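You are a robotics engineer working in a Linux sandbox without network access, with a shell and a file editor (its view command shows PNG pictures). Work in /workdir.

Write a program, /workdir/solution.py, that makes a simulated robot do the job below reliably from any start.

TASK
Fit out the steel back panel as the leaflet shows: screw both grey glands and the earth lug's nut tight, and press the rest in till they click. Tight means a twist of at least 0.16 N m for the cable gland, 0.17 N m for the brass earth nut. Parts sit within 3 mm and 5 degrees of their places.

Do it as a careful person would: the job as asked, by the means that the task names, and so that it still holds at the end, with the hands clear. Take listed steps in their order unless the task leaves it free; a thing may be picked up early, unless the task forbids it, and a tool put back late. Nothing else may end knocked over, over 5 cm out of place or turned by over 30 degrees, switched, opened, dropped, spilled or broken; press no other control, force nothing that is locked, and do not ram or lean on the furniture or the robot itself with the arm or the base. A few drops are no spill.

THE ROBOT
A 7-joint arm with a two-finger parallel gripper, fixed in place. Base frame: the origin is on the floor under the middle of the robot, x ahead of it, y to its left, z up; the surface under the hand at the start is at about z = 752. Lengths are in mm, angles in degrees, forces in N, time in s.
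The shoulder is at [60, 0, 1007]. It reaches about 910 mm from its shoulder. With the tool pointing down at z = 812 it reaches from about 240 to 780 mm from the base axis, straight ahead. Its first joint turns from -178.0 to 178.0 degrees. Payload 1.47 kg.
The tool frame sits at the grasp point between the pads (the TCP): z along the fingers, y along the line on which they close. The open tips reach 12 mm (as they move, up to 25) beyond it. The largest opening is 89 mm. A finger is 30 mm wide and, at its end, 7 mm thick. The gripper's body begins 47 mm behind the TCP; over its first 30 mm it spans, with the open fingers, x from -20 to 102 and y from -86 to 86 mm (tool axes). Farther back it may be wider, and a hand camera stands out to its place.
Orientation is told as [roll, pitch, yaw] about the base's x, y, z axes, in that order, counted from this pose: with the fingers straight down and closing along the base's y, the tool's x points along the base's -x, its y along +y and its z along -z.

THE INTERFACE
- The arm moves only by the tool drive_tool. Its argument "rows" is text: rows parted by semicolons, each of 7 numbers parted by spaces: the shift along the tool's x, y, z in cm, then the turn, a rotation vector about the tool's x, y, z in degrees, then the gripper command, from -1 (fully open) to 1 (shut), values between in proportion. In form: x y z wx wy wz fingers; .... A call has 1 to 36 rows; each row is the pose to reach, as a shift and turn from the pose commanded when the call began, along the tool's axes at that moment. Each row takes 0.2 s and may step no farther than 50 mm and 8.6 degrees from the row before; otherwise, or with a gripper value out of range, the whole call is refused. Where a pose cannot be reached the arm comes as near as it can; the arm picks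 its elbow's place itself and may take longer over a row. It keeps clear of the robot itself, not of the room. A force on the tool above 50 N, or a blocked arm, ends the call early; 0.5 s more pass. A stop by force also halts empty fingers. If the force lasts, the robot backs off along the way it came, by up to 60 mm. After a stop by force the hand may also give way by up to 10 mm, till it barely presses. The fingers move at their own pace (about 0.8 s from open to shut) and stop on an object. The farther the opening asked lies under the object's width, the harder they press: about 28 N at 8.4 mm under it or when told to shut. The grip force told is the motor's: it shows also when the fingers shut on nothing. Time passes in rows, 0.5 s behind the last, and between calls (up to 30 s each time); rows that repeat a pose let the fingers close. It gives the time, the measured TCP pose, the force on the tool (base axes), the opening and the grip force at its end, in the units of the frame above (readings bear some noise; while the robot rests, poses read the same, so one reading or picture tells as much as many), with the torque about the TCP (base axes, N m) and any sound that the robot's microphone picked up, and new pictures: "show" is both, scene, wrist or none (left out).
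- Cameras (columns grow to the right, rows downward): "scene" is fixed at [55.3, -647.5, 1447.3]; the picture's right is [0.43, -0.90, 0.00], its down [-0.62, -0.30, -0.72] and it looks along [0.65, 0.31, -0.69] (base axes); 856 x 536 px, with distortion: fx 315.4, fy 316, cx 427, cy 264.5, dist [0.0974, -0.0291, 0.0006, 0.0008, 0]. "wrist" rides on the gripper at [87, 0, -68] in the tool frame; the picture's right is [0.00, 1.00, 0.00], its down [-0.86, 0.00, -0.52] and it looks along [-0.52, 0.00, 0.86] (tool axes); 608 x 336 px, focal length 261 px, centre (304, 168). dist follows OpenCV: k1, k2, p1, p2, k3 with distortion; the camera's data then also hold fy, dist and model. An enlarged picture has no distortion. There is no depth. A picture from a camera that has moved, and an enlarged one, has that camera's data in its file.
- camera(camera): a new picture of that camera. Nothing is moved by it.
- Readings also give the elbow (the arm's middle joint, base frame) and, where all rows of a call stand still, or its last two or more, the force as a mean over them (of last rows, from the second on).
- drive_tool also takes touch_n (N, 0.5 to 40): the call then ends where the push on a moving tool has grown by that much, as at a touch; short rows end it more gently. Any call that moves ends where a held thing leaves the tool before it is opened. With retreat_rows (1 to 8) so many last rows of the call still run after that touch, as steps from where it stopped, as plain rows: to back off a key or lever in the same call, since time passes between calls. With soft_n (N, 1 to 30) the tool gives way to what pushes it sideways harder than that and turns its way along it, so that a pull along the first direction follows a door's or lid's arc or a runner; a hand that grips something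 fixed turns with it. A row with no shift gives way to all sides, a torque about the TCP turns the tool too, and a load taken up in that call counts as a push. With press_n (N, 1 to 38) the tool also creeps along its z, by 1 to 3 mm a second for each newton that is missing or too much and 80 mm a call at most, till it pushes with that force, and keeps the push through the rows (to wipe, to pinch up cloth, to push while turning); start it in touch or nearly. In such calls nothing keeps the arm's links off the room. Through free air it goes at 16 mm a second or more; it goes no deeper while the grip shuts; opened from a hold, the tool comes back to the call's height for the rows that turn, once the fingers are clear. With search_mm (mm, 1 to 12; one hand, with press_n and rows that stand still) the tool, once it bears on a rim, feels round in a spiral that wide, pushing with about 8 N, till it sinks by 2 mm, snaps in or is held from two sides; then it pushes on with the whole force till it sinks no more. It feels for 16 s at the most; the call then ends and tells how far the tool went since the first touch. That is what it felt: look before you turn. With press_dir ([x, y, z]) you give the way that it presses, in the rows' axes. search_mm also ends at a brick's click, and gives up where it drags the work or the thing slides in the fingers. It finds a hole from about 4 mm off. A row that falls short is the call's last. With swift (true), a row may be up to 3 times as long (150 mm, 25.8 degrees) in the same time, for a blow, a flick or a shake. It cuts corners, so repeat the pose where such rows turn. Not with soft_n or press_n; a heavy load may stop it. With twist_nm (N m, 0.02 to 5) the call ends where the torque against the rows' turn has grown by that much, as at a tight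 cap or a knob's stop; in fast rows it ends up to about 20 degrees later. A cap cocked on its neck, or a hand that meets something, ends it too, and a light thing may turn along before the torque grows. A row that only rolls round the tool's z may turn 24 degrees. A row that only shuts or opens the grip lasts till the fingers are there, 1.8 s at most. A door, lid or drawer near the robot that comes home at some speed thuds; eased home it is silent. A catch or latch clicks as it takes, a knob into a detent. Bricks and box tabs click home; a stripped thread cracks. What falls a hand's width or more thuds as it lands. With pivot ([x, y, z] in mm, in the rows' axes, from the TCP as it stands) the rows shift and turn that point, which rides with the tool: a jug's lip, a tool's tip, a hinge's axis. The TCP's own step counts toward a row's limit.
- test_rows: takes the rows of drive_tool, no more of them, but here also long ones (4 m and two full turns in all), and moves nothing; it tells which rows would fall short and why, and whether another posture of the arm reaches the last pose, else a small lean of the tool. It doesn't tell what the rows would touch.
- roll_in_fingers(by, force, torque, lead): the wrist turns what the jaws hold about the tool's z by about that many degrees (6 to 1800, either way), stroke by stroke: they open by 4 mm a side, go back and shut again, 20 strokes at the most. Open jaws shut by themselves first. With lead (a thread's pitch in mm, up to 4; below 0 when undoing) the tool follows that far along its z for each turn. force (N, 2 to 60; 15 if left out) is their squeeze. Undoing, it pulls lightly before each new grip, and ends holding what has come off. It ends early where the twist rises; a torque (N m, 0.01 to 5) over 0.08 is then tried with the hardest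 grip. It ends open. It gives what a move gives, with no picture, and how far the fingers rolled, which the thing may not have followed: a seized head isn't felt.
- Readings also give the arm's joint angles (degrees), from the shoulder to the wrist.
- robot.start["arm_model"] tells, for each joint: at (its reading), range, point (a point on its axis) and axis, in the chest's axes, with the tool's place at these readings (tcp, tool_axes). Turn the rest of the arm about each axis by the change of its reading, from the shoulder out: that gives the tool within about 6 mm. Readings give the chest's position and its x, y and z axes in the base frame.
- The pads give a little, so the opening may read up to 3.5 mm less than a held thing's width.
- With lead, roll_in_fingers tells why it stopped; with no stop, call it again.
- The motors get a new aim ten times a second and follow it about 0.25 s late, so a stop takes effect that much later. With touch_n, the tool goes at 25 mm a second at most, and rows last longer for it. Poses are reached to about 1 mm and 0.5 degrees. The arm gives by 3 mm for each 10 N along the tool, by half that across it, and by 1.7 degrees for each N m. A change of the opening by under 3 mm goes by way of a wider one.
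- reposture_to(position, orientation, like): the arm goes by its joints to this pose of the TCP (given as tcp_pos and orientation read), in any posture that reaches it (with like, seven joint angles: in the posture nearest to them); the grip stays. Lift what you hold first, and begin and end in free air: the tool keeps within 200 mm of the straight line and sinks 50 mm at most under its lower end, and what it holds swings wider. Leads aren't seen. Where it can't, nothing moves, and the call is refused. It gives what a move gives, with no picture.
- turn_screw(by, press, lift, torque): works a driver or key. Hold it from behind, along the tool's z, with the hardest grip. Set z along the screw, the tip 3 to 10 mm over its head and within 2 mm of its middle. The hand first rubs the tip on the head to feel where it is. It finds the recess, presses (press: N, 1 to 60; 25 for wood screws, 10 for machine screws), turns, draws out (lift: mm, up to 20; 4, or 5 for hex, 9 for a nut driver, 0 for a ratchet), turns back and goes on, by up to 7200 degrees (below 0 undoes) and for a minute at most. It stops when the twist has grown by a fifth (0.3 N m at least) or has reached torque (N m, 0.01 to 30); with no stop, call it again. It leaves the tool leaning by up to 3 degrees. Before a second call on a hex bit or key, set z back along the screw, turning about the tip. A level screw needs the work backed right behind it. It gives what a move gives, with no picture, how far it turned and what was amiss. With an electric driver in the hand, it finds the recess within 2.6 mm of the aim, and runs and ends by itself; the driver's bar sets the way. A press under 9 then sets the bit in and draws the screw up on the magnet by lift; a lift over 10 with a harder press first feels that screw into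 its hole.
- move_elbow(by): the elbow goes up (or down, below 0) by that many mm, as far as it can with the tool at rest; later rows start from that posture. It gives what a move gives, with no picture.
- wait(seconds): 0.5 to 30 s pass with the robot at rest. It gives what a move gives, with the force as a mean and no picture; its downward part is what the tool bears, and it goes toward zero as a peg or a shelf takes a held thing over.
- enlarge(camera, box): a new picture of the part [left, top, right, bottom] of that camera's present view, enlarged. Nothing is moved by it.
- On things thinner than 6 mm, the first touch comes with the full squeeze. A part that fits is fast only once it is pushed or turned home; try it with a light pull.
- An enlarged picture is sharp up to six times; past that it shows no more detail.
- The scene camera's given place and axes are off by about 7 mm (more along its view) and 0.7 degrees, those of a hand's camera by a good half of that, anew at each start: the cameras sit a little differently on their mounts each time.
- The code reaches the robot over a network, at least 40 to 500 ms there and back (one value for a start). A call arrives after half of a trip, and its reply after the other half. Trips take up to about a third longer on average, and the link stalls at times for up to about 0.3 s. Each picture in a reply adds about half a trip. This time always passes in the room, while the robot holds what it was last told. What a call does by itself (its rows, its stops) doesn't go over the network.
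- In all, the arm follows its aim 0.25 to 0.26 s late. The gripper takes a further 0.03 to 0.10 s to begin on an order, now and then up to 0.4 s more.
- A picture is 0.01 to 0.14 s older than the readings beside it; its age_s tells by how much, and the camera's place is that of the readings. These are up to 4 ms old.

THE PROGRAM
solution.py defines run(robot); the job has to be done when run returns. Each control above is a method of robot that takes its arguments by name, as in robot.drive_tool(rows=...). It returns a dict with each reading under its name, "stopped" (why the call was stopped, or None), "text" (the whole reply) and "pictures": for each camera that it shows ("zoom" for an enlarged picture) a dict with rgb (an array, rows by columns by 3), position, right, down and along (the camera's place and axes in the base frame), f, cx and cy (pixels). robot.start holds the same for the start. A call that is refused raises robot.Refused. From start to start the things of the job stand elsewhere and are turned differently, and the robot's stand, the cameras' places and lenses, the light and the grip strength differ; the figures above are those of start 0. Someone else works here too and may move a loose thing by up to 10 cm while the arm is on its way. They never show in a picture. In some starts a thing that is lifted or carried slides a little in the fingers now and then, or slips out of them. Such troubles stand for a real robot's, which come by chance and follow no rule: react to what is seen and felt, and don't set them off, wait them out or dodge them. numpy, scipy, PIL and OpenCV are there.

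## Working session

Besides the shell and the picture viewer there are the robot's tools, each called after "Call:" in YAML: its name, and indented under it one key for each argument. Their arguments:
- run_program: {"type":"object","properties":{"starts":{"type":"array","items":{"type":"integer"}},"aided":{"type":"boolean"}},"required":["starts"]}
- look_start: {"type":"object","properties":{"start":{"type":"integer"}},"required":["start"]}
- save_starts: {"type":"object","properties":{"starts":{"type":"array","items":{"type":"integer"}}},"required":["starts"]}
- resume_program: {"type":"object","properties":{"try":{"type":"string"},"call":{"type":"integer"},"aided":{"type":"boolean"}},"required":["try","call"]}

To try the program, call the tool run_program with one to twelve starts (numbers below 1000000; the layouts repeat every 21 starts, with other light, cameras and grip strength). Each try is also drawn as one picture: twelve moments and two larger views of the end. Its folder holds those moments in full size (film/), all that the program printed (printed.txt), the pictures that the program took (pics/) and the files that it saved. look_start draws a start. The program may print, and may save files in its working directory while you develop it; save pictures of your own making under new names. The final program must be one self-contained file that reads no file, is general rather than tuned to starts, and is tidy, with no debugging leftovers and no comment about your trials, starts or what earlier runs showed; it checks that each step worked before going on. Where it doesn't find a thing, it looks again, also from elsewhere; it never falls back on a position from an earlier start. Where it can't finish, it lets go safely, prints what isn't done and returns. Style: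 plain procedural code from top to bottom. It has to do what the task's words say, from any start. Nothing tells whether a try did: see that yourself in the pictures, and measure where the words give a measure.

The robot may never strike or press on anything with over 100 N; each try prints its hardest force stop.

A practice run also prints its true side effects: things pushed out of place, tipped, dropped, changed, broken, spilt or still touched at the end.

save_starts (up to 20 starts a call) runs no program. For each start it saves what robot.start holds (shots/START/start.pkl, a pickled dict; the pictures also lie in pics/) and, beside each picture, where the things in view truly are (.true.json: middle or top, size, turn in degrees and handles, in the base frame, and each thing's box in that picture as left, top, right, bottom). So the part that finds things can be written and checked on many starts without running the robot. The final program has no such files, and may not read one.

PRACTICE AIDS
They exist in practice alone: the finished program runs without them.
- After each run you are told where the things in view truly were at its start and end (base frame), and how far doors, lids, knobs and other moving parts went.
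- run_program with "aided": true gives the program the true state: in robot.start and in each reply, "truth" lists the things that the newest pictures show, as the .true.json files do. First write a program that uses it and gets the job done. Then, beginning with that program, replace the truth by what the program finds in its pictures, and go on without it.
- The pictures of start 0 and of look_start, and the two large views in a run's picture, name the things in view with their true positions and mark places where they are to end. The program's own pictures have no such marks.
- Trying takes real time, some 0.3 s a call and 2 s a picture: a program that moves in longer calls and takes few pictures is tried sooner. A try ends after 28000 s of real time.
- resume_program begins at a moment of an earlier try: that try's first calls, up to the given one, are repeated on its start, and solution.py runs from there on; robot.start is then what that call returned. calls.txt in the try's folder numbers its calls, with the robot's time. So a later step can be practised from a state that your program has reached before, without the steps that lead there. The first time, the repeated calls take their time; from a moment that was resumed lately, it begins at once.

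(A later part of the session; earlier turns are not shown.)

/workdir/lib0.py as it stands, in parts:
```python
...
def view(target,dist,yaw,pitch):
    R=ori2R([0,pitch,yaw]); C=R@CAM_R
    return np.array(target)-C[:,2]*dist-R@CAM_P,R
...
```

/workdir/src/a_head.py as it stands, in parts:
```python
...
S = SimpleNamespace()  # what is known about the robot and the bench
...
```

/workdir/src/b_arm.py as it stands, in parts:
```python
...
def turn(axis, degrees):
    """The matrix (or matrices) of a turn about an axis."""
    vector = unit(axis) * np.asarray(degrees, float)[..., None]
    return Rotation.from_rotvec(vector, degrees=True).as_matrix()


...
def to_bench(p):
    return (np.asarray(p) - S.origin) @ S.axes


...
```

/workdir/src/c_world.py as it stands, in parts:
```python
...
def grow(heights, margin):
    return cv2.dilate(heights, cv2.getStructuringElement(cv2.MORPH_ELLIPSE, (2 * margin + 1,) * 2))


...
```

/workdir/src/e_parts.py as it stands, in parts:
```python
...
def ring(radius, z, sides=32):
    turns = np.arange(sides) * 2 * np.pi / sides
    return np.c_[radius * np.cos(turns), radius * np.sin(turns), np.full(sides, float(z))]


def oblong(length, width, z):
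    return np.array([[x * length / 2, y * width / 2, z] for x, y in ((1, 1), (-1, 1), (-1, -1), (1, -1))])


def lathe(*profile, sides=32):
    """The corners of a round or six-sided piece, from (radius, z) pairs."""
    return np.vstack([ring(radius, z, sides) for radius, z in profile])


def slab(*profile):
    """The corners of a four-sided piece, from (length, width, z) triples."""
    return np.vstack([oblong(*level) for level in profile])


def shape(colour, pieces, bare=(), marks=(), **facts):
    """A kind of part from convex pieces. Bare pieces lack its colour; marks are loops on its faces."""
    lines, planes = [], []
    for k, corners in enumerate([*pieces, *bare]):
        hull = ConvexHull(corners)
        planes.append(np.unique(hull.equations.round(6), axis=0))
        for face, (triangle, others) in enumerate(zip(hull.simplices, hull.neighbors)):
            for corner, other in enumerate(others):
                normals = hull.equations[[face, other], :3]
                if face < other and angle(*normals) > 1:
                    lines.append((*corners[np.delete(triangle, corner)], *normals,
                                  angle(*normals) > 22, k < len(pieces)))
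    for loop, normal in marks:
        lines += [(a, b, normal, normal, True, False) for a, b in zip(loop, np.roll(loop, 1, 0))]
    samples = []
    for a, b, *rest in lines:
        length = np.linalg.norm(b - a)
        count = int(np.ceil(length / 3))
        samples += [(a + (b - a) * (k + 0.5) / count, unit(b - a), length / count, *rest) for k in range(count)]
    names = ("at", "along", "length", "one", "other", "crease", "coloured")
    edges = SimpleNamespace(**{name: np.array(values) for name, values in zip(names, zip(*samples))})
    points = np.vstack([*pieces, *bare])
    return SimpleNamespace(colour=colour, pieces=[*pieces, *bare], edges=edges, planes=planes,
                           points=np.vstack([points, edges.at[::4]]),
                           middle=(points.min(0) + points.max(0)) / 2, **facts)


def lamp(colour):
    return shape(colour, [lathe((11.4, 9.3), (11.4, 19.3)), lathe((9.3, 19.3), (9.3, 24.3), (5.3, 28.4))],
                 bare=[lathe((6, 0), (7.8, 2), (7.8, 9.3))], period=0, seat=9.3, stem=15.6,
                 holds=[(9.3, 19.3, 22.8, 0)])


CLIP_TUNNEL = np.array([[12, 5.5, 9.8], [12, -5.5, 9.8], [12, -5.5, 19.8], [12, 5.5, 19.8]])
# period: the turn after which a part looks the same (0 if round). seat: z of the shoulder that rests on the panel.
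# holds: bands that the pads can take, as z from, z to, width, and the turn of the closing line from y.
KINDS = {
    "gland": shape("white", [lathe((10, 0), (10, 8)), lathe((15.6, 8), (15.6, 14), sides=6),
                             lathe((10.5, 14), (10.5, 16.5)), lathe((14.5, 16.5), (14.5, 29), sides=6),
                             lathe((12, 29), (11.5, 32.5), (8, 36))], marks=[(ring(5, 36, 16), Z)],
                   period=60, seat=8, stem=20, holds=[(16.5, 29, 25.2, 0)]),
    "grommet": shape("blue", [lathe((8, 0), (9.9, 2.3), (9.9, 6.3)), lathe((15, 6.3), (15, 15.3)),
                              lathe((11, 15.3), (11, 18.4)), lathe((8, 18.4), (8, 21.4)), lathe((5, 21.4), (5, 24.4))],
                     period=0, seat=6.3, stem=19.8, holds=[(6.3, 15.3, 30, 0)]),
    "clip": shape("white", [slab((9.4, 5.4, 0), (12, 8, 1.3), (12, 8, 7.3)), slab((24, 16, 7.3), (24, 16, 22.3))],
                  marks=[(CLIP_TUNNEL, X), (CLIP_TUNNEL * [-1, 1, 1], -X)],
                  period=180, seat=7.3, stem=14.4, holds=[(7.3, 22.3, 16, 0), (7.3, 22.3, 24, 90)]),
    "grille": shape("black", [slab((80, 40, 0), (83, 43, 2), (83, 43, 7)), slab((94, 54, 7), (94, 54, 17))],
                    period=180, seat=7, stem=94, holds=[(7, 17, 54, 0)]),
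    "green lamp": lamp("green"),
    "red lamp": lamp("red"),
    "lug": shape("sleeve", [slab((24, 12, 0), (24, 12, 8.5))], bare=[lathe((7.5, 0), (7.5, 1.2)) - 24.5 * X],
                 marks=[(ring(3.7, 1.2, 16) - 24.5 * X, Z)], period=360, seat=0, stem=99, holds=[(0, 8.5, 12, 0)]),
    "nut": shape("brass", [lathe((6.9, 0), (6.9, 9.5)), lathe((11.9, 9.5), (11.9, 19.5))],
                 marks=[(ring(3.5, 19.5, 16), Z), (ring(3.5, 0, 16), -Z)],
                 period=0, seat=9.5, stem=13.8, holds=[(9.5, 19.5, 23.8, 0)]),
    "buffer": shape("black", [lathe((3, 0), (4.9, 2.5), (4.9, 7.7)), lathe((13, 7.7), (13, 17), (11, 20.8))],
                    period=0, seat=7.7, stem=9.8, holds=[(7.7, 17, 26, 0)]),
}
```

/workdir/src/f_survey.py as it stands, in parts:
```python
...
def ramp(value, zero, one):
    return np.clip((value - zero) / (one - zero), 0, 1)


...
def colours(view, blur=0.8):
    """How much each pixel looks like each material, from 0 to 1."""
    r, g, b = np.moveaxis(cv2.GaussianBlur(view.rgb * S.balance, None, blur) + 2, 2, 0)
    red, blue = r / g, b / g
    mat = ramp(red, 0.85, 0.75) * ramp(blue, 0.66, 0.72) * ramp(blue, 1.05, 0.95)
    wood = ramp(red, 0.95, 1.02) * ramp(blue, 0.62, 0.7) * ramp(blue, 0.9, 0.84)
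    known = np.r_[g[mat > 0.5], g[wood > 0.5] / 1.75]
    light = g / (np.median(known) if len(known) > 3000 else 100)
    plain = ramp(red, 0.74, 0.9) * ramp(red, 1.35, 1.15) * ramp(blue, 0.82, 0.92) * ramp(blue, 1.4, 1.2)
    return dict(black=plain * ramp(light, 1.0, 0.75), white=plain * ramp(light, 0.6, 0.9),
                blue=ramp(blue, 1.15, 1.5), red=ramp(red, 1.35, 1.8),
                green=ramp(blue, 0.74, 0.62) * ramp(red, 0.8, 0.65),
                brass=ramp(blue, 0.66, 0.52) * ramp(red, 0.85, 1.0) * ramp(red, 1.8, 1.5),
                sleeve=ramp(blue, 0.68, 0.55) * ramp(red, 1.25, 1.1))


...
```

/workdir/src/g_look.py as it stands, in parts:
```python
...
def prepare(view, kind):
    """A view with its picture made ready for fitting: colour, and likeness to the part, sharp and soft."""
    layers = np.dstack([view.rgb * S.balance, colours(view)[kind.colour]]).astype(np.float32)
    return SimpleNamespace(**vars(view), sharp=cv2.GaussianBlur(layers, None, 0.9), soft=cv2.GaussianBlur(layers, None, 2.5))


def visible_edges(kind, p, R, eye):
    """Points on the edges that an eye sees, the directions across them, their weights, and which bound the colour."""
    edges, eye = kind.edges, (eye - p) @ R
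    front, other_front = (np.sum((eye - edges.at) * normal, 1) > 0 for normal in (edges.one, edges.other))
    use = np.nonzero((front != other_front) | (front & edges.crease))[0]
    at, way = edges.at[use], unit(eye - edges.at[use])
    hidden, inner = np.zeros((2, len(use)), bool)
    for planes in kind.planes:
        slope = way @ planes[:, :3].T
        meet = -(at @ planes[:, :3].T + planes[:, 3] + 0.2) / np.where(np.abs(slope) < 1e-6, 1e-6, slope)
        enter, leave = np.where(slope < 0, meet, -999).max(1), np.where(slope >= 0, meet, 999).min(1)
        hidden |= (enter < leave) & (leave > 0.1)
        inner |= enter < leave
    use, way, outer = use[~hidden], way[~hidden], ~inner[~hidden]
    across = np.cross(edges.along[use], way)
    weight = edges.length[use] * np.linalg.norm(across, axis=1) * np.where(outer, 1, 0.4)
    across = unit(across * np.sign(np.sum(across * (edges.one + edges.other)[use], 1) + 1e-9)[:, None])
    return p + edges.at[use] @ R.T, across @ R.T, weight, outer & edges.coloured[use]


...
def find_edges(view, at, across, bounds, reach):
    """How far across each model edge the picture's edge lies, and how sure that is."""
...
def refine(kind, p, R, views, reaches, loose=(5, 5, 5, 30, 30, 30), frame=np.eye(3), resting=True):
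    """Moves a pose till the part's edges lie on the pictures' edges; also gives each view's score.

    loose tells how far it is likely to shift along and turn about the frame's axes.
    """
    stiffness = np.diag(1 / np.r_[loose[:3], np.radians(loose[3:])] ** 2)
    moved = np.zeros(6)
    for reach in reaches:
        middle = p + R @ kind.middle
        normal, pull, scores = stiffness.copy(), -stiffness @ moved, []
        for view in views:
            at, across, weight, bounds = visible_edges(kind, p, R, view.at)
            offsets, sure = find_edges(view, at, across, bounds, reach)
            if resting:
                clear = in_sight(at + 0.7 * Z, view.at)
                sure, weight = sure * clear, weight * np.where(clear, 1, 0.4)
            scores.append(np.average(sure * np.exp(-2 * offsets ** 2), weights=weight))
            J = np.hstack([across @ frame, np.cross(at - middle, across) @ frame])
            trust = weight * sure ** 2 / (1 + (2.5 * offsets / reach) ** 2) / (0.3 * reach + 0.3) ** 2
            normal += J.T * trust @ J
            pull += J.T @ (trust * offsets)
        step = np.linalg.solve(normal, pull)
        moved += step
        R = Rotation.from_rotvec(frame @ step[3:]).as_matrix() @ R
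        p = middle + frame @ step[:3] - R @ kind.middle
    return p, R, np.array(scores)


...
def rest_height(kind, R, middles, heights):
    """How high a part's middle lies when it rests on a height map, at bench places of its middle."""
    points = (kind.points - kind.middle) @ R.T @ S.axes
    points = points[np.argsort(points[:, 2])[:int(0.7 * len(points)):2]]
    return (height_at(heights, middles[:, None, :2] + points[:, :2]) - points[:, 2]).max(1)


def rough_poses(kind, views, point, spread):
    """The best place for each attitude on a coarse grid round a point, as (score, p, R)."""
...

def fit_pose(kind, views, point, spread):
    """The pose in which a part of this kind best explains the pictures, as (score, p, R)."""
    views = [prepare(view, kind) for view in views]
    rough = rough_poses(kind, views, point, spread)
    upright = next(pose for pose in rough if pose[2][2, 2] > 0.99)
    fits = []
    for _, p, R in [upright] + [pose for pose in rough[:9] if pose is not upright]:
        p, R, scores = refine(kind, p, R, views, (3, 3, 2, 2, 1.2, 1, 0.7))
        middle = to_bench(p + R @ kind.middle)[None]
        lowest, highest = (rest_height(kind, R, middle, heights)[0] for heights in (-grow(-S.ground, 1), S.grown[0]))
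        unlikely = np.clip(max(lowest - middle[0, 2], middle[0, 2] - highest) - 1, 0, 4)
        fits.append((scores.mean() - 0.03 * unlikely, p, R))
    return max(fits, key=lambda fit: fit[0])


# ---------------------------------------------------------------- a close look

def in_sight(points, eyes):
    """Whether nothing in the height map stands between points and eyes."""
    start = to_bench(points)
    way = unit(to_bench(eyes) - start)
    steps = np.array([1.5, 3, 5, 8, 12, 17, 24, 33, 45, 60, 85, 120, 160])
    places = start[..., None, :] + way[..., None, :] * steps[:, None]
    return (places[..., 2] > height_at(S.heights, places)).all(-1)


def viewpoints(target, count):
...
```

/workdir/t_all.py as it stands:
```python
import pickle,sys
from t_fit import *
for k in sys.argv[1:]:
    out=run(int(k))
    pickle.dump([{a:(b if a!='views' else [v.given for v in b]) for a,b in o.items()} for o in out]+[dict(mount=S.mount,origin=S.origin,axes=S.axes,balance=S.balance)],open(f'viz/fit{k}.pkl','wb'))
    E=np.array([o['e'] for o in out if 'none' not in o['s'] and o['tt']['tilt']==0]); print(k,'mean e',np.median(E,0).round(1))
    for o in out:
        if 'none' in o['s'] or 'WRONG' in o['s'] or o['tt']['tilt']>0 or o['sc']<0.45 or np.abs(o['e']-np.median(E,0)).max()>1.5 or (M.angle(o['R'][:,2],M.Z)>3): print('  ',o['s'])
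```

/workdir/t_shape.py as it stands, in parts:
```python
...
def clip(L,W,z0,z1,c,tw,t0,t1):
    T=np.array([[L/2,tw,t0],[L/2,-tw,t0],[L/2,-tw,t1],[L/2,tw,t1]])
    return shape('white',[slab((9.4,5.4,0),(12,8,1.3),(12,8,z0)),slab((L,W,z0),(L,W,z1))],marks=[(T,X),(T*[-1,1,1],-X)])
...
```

View /workdir/viz/m.png

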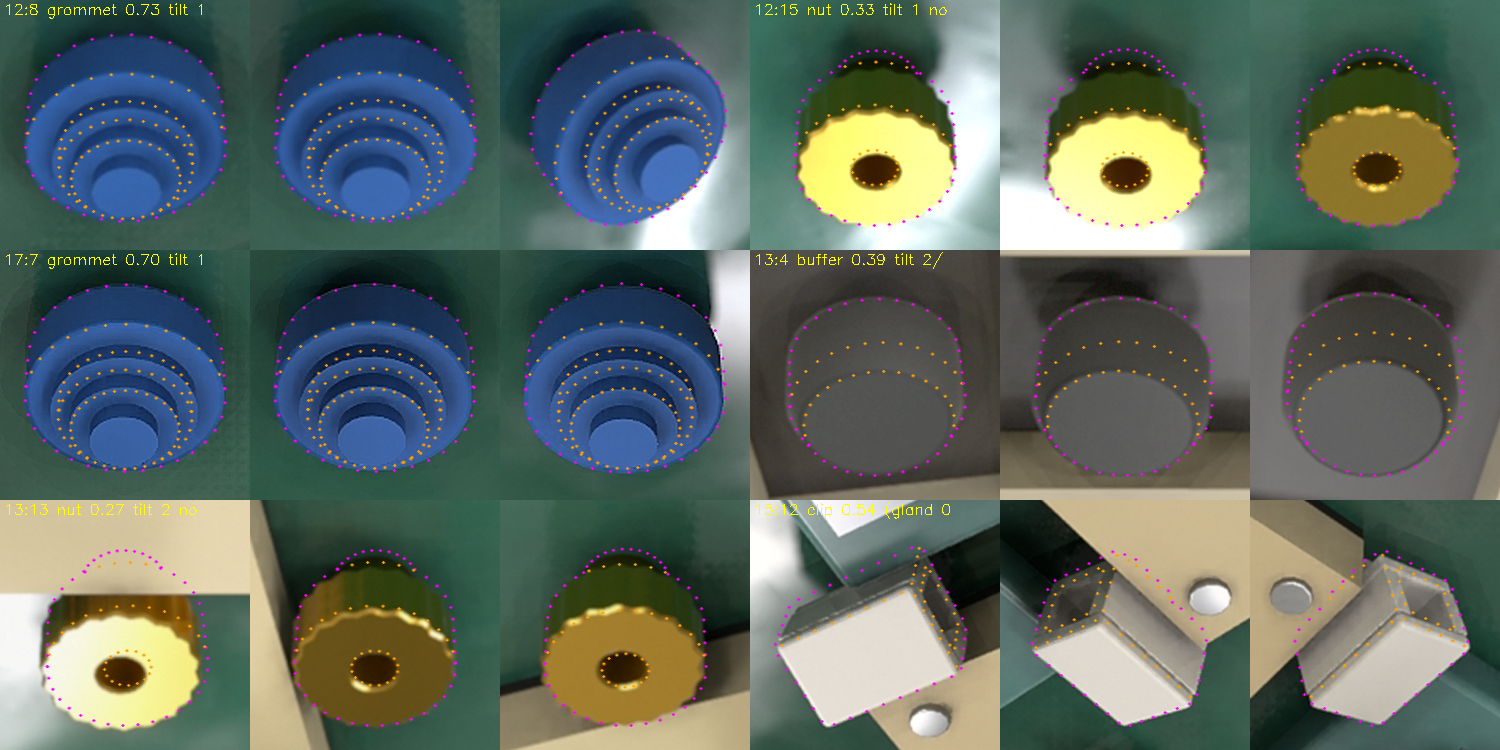

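```bash
cd /workdir
python3 - <<'E'
s=open('/workdir/src/e_parts.py').read()
i=s.index('def lamp(colour)')
s=s[:i]+'''def lamp(colour):
    return shape(colour, [lathe((11.4, 9.2), (11.4, 19.4)), lathe((9.3, 19.4), (9.3, 24.6), (5.8, 28.7))],
                 bare=[lathe((6, 0), (7.8, 2), (7.8, 9.2))], period=0, seat=9.2, holds=[(9.2, 19.4, 22.8, 0)])


TUNNEL = np.array([[11.9, 5, 10.3], [11.9, -5, 10.3], [11.9, -5, 19.3], [11.9, 5, 19.3]])
LUG_EYE = -24.0 * X  # the middle of the lug's ring, from its sleeve
# period: the turn after which a part looks the same (0 if it is round).
# seat: z of the shoulder that comes to rest on the panel.
# holds: bands for the pads, as z from, z to, width, and the turn of the closing line from y.
KINDS = {
    "gland": shape("white", [lathe((8.8, 0), (9.8, 1.2), (9.8, 7.8)), lathe((15.6, 7.8), (15.6, 13.8), sides=6),
                             lathe((10.5, 13.8), (10.5, 16.6)), lathe((14.5, 16.6), (14.5, 28.7), sides=6),
                             lathe((12.4, 28.7), (11.5, 32.6), (8.2, 35.7))], marks=[(ring(5, 35.7, 16), Z)],
                   period=60, seat=7.8, holds=[(16.6, 28.7, 25.2, 0), (16.6, 28.7, 29, 30)]),
    "grommet": shape("blue", [lathe((8, 0), (9.9, 2.3), (9.9, 6.4)), lathe((15, 6.4), (15, 15.4)),
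                              lathe((10.8, 15.4), (10.8, 18.3)), lathe((8.2, 18.3), (8.2, 22)),
                              lathe((5.3, 22), (5.3, 25))], period=0, seat=6.4, holds=[(6.4, 15.4, 30, 0)]),
    "clip": shape("white", [slab((9.4, 5.4, 0), (12, 8, 1.3), (12, 8, 7.2)), slab((23.8, 15.8, 7.2), (23.8, 15.8, 21.5))],
                  marks=[(TUNNEL, X), (TUNNEL * [-1, 1, 1], -X)],
                  period=180, seat=7.2, holds=[(7.2, 21.5, 16, 0), (7.2, 21.5, 24, 90)]),
    "grille": shape("black", [slab((80, 40, 0), (83, 43, 2), (83, 43, 7)), slab((94, 54, 7), (94, 54, 17))],
                    period=180, seat=7, holds=[(7, 17, 54, 0)]),
    "green lamp": lamp("green"),
    "red lamp": lamp("red"),
    "lug": shape("sleeve", [slab((21.6, 9, 0), (24, 11.4, 1.2), (24, 11.4, 7.6), (21.6, 9, 8.8))],
                 bare=[lathe((7.3, 0), (7.3, 1.2)) + LUG_EYE],
                 marks=[(ring(3.7, 1.2, 16) + LUG_EYE, Z), (oblong(25, 4, 8.8), Z)],
                 period=360, seat=0, holds=[(0, 8.8, 12, 0)]),
    "nut": shape("brass", [lathe((6.6, 0), (6.6, 9.8)), lathe((11.6, 9.8), (11.6, 19))],
                 marks=[(ring(3.6, 19, 16), Z), (ring(3.6, 0, 16), -Z)], period=0, seat=9.8, holds=[(9.8, 19, 23.8, 0)]),
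    "buffer": shape("black", [lathe((3, 0), (4.7, 2.5), (4.7, 7.5)), lathe((13, 7.5), (13, 16.3), (11.4, 20.2))],
                    period=0, seat=7.5, holds=[(7.5, 16.3, 26, 0)]),
}
'''
open('/workdir/src/e_parts.py','w').write(s)
s=open('/workdir/src/f_survey.py').read()
s=s.replace("ramp(red, 0.85, 1.0) * ramp(red, 1.8, 1.5)","ramp(red, 0.6, 0.78) * ramp(red, 1.8, 1.5)")
open('/workdir/src/f_survey.py','w').write(s)
s=open('/workdir/src/g_look.py').read()
s=s.replace('''    weight = edges.length[use] * np.linalg.norm(across, axis=1) * np.where(outer, 1, 0.4)
''','''    weight = edges.length[use] * np.linalg.norm(across, axis=1) * np.where(outer, 1, 0.5)
''')
s=s.replace('''            offsets, sure = find_edges(view, at, across, bounds, reach)
            if resting:
                clear = in_sight(at + 0.7 * Z, view.at)
                sure, weight = sure * clear, weight * np.where(clear, 1, 0.4)
            scores.append(np.average(sure * np.exp(-2 * offsets ** 2), weights=weight))
''','''            offsets, sure = find_edges(view, at, across, bounds & resting, reach)
            usual = weight.sum() / 2 + kind.girth
            if resting:
                weight = weight * in_sight(at + 0.7 * Z, view.at)
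            scores.append((sure * np.exp(-2 * offsets ** 2) - 0.15) @ weight / usual)
''')
i=s.index('def fit_pose'); j=s.index('# ---------------------------------------------------------------- a close look')
s=s[:i]+'''def fit_pose(kind, views, point, spread):
    """The pose in which a part of this kind best explains the pictures, as (score, p, R)."""
    views = [prepare(view, kind) for view in views]
    low, high = -grow(-S.ground, 1), grow(S.heights, 1)

    def polish(p, R):
        p, R, scores = refine(kind, p, R, views, (3, 2.5, 2, 1.5, 1.2, 1, 0.7))
        middle = to_bench(p + R @ kind.middle)[None]
        lowest, highest = (rest_height(kind, R, middle, heights)[0] for heights in (low, high))
        afloat = max(lowest - middle[0, 2], middle[0, 2] - highest)
        return scores.mean() - 0.05 * np.clip(afloat - 0.8, 0, 3), p, R

    rough = rough_poses(kind, views, point, spread)
    rough.insert(0, next(pose for pose in rough if pose[2][2, 2] > 0.99))
    best = max((polish(p, R) for _, p, R in rough[:9]), key=lambda fit: fit[0])
    if best[0] < CLEAR_FIT:
        best = max([best] + [polish(p, R) for _, p, R in rough[9:20]], key=lambda fit: fit[0])
    if best[0] < CLEAR_FIT or best[2][2, 2] < 0.999:
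        for axis in np.vstack([np.eye(3), -np.eye(3)] * 2):
            _, p, R = best
            turned = turn(axis, 16) @ R
            best = max(best, polish(p + (R - turned) @ kind.middle, turned), key=lambda fit: fit[0])
    return best


'''+s[j:]
open('/workdir/src/g_look.py','w').write(s)
s=open('/workdir/src/e_parts.py').read()
s=s.replace("middle=(points.min(0) + points.max(0)) / 2, **facts)","middle=(points.min(0) + points.max(0)) / 2, girth=0.7 * np.ptp(points, axis=0).sum(), **facts)")
open('/workdir/src/e_parts.py','w').write(s)
open('/workdir/src/a_head.py','a').write("CLEAR_FIT, FAINT_FIT = 0.33, 0.12  # scores of a fit: beyond doubt, and the least that may be a part\n")
E
sed -i "s/o\['sc'\]<0.45/o['sc']<0.38/" t_all.py
(python3 t_all.py 11 12 13 16 > viz/a.txt &) ; python3 t_all.py 15 17 19 > viz/b.txt; sleep 45; cat viz/a.txt viz/b.txt
```

```text
15 mean e [ 0.8 -0.2 -0. ]
   15:4 buffer 0.04 tilt 76 none
   15:7 buffer 0.57 tilt 42/43 e [ 0.8 -0.4  0.4]
   15:12 clip 0.55 (gland 0.07) tilt 17/19 e [ 0.6 -0.1 -0.2]
   15:15 nut 0.72 tilt 1 none
   15:16 gland 0.57 (clip 0.19) tilt 94/93 e [ 0.2  0.  -0.3]
   15:17 red lamp 0.66 tilt 90/90 e [1.3 0.1 0.1]
17 mean e [-0.3 -0.5  0.5]
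   17:1 buffer 0.64 tilt 3/0 e [-0.4 -0.9  0.4]
   17:3 buffer 0.09 tilt 63 none
   17:6 buffer 0.65 tilt 3/0 e [-0.1 -1.   0.4]
   17:8 buffer 0.65 tilt 3/0 e [-0.2 -0.5  0.6]
   17:14 nut 0.70 tilt 1 none
19 mean e [-0.8  0.   0.6]
   19:1 buffer 0.53 tilt 42/43 e [-1.  -0.3 -0.4]
   19:4 buffer 0.60 tilt 3/0 e [-1.3  0.6  0.3]
   19:13 clip 0.51 (gland 0.06) tilt 26/26 e [-1.   0.6 -0.2]
   19:15 nut 0.69 tilt 2 none
   19:17 clip 0.59 (gland 0.05) tilt 90/90 e [-1.  -0.3 -0. ]
```

```bash
cd /workdir && ls && cat mk.sh && wc -l src/*.py && cat src/a_head.py src/b_arm.py
```

```text
ba0.py
cal0.npy
dev.py
e1.py
handv.py
last.sh
lib0.py
m2.py
mk.sh
mont.py
mos.py
ortho.py
pics
runs
shots
sidev.py
solution.py
src
start0
t_all.py
t_det.py
t_fit.py
t_shape.py
tile.py
v_close.py
viz
cd /workdir; cat $(ls src/[a-z]_*.py) $1 > solution.py
   46 src/a_head.py
  156 src/b_arm.py
  138 src/c_world.py
  181 src/d_camera.py
   85 src/e_parts.py
   95 src/f_survey.py
  181 src/g_look.py
  882 total
"""Fits out the steel back panel in the leaflet's order."""
from types import SimpleNamespace

import cv2
import numpy as np
from scipy import ndimage
from scipy.optimize import least_squares
from scipy.spatial import ConvexHull
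from scipy.spatial.transform import Rotation

S = SimpleNamespace()  # what is known about the robot and the bench
X, Y, Z = np.eye(3)

# The robot.
DOWN = np.diag([-1.0, 1.0, -1.0])  # the tool's axes at orientation [0, 0, 0]
FULL_OPENING = 89.0
JOINT_LOW = np.array([-170, -72, -1, 16, -115, -40, -166])
JOINT_HIGH = np.array([170, 110, 1, 166, 115, 165, 166])
CAMERA_AT = np.array([87.0, 0.0, -68.0])  # the hand camera in the tool frame
CAMERA_AXES = np.array([[0, 1, 0], [-0.8561, 0, -0.5168], [-0.5168, 0, 0.8561]]).T
FOCAL, WIDTH, HEIGHT = 261.1, 608, 336

# The workplace, in the bench frame: u along the panel, v towards the wall, h above the mat.
PANEL_TOP, BOARD_TOP, NEST_FLOOR = 30.0, 15.0, 3.0
# The panel's holes: u, v, width.
HOLES = np.array([[112, -62, 19], [48, -62, 19], [-15, -62, 19], [-65, -62, 19], [-115, -62, 19],
                  [130, 0, 10], [75, 0, 10], [20, 0, 10], [95, 62, 15], [40, 62, 15],
                  [168, -83, 9], [-168, -83, 9], [168, 83, 9], [-168, 83, 9]], float)
# The round nests in the two parts boards: u, v, width.
NESTS = np.array([[-260, 30, 22], [-260, -30, 22], [-260, -90, 22], [260, 35, 22], [320, 35, 22],
                  [260, -30, 17.5], [315, -30, 17.5],
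                  [-315, -35, 11], [-370, -35, 11], [-315, -90, 11], [-370, -90, 11]])
# Fixed shapes, later ones over earlier ones: u from, u to, v from, v to, h.
MAT = (-590, 590, -222, 455, 0)
JIG = [(-210, 210, -117, 117, 8), (-190, 190, -105, 105, PANEL_TOP),
       (-212, -182, 24, 56, 46), (182, 212, 24, 56, 46), (-158, -152, -3, 3, 46)]
BOARDS = [(-400, -230, -125, 125, BOARD_TOP), (230, 400, -125, 125, BOARD_TOP)]
LUG_REST = (257, 313, 80, 110, 23)
POCKETS = [(-378, -292, 62, 108, NEST_FLOOR)] + [(u - 7, u + 7, -95, -85, NEST_FLOOR) for u in (260, 315, 370)]
ROOM = [(-900, -640, -222, 600, 140), (640, 900, -222, 600, 140), (-900, -760, 100, 600, 320),
        (760, 900, 100, 600, 320), (-900, 900, 455, 600, 2000)]
LEAFLET_SIZE, BIN_SIZE = (426, 193, 270), (152, 236, 128)  # width, depth, height
LEAFLET_LEAN = 30.0
MAP_CORNER, MAP_SHAPE = np.array([-900, -320]), (860, 1801)  # height maps have 1 mm cells
MARGINS = (2, 3, 5, 10)  # side room for the hand, from the least that will do to plenty
CLEAR_FIT, FAINT_FIT = 0.33, 0.12  # scores of a fit: beyond doubt, and the least that may be a part


# ---------------------------------------------------------------- geometry

def unit(v):
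    v = np.asarray(v, float)
    return v / np.maximum(np.linalg.norm(v, axis=-1, keepdims=True), 1e-9)


def turn(axis, degrees):
    """The matrix (or matrices) of a turn about an axis."""
    vector = unit(axis) * np.asarray(degrees, float)[..., None]
    return Rotation.from_rotvec(vector, degrees=True).as_matrix()


def angle(a, b):
    return np.degrees(np.arccos(np.clip(np.sum(unit(a) * unit(b), -1), -1, 1)))


def swing(a, b):
    """The smallest turn that takes the direction a to the direction b."""
    axis = np.cross(a, b)
    if np.linalg.norm(axis) < 1e-7:
        axis = np.cross(a, X if abs(unit(a)[0]) < 0.9 else Y)
    return turn(axis, angle(a, b))


def turn_between(a, b):
    return np.degrees(Rotation.from_matrix(np.swapaxes(a, -1, -2) @ b).magnitude())


def azimuth(p):
    """The bearing of a point from the arm's first joint."""
    p = np.asarray(p)
    return np.degrees(np.arctan2(p[..., 1] - S.shoulder[1], p[..., 0] - S.shoulder[0]))


def on_bench(u, v, h=0.0):
    """Bench frame (u along the panel, v towards the wall, h above the mat) to base frame."""
    return S.origin + np.stack(np.broadcast_arrays(u, v, h), -1) @ S.axes.T


def to_bench(p):
    return (np.asarray(p) - S.origin) @ S.axes


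# ---------------------------------------------------------------- the arm

def forward(q):
    """Tool poses, joint axes and points on them, for rows of joint angles."""
    model = S.robot.start["arm_model"]
    R = np.tile(np.array(S.robot.start["chest axes"]).T, (len(q), 1, 1))
    t = np.tile(np.array(S.robot.start["chest position"]), (len(q), 1))
    axes, points = [], []
    for j, (axis, point) in enumerate(zip(unit(model["axis"]), np.array(model["point"]))):
        axes.append(R @ axis)
        points.append(R @ point + t)
        R = R @ turn(axis, q[:, j] - model["at"][j])
        t = points[-1] - R @ point
    return (R @ np.array(model["tcp"]) + t, R @ np.array(model["tool_axes"]).T,
            np.stack(axes, 1), np.stack(points, 1))


def inverse(p, R, seed=None):
    """Joint angles with the elbow up for tool poses, and which of them are safely in reach."""
    p, R = np.reshape(p, (-1, 3)), np.reshape(R, (-1, 3, 3))
    q = np.tile([0.0, 15, 0, 100, 0, 65, 0], (len(p), 1))
    q[:, 0] = azimuth(p - 240 * R[:, :, 2])
    q[:, 6] = (q[:, 0] - np.degrees(np.arctan2(-R[:, 0, 1], R[:, 1, 1]))) % 360 - 180
    if seed is not None:
        q[:] = seed
        q[:, 2] = 0
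    free = [0, 1, 3, 4, 5, 6]
    for _ in range(30):
        at, axes_at, axes, points = forward(q)
        miss = np.hstack([(p - at) / 300,
                          Rotation.from_matrix(R @ axes_at.transpose(0, 2, 1)).as_rotvec()])
        if np.abs(miss).max() < 1e-4:
            break
        J = np.concatenate([np.cross(axes, at[:, None] - points) / 300, axes], 2)[:, free]
        step = np.linalg.solve(J @ J.transpose(0, 2, 1) + 5e-4 * np.eye(6), J @ miss[..., None])[..., 0]
        q[:, free] += np.degrees(step / np.maximum(1, np.abs(step).max(1, keepdims=True) / 0.5))
    if seed is None:
        q[:, 6] = (q[:, 6] + 180) % 360 - 180
    inside = np.all((q >= JOINT_LOW) & (q <= JOINT_HIGH), 1)
    return q, inside & (np.abs(miss).max(1) < 2e-3)


def tip_reach(opening):
    """How far the finger tips stand beyond the TCP."""
    return np.sqrt(55.4 ** 2 - (opening / 2 - 8.5) ** 2) - 30.1


def take(reply, aim=None):
    """Keeps a reply's readings, and the pose that the arm is now told to hold."""
    S.reply = reply
    S.p = np.array(reply["tcp_pos"], float)
    S.R = Rotation.from_euler("xyz", reply["orientation"], degrees=True).as_matrix() @ DOWN
    close = aim and np.linalg.norm(aim[0] - S.p) < 3 and turn_between(aim[1], S.R) < 1.5
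    S.aim = aim if close and not reply["stopped"] else (S.p, S.R)
    S.heard += [line[6:].strip() for line in reply["text"].splitlines() if line.startswith("heard:")]
    return reply


def follow(poses, **options):
    """Drives the tool through poses, one a row. False where the arm was stopped."""
    for first in range(0, len(poses), 36):
        p0, R0 = S.aim
        batch = poses[first:first + 36]
        rows = [np.r_[R0.T @ (p - p0) / 10, Rotation.from_matrix(R0.T @ R).as_rotvec(degrees=True),
                      1 - 2 * S.opening / FULL_OPENING] for p, R in batch]
        text = "; ".join(" ".join(f"{value:.4f}" for value in row) for row in rows)
        if take(S.robot.drive_tool(rows=text, **options), batch[-1])["stopped"]:
            return False
    return True


def line(start, end, step=45.0):
    """Poses along a straight way, at most a step apart."""
    vector = Rotation.from_matrix(start[1].T @ end[1]).as_rotvec()
    count = int(max(1, np.ceil(np.linalg.norm(end[0] - start[0]) / step),
                    np.ceil(np.degrees(np.linalg.norm(vector)) / 8)))
    return [(start[0] + (end[0] - start[0]) * k / count,
             start[1] @ Rotation.from_rotvec(vector * k / count).as_matrix())
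            for k in range(1, count + 1)]


def shift(by, step=45.0, **options):
    """Moves the tool straight by a vector."""
    return follow(line(S.aim, (S.aim[0] + by, S.aim[1]), step), **options)


def settle_at(p, R, tolerance=0.3):
    """Brings the measured pose to the one asked for; returns how far off it stays."""
    for _ in range(3):
        if np.linalg.norm(p - S.p) < tolerance and turn_between(R, S.R) < 0.6:
            break
        goal = (S.aim[0] + p - S.p, R @ S.R.T @ S.aim[1])
        if not follow(line(S.aim, goal, 10) + [goal]):
            break
    return np.linalg.norm(p - S.p) + turn_between(R, S.R)


def set_fingers(opening):
    S.opening = float(np.clip(opening, 0, FULL_OPENING))
    follow([S.aim] * 3)


def reposture(p, R, q):
    orientation = Rotation.from_matrix(R @ DOWN).as_euler("xyz", degrees=True)
    try:
        take(S.robot.reposture_to(position=p.tolist(), orientation=orientation.tolist(),
                                  like=q.tolist()), (p, R))
    except S.robot.Refused:
        return False
    return not S.reply["stopped"]
```

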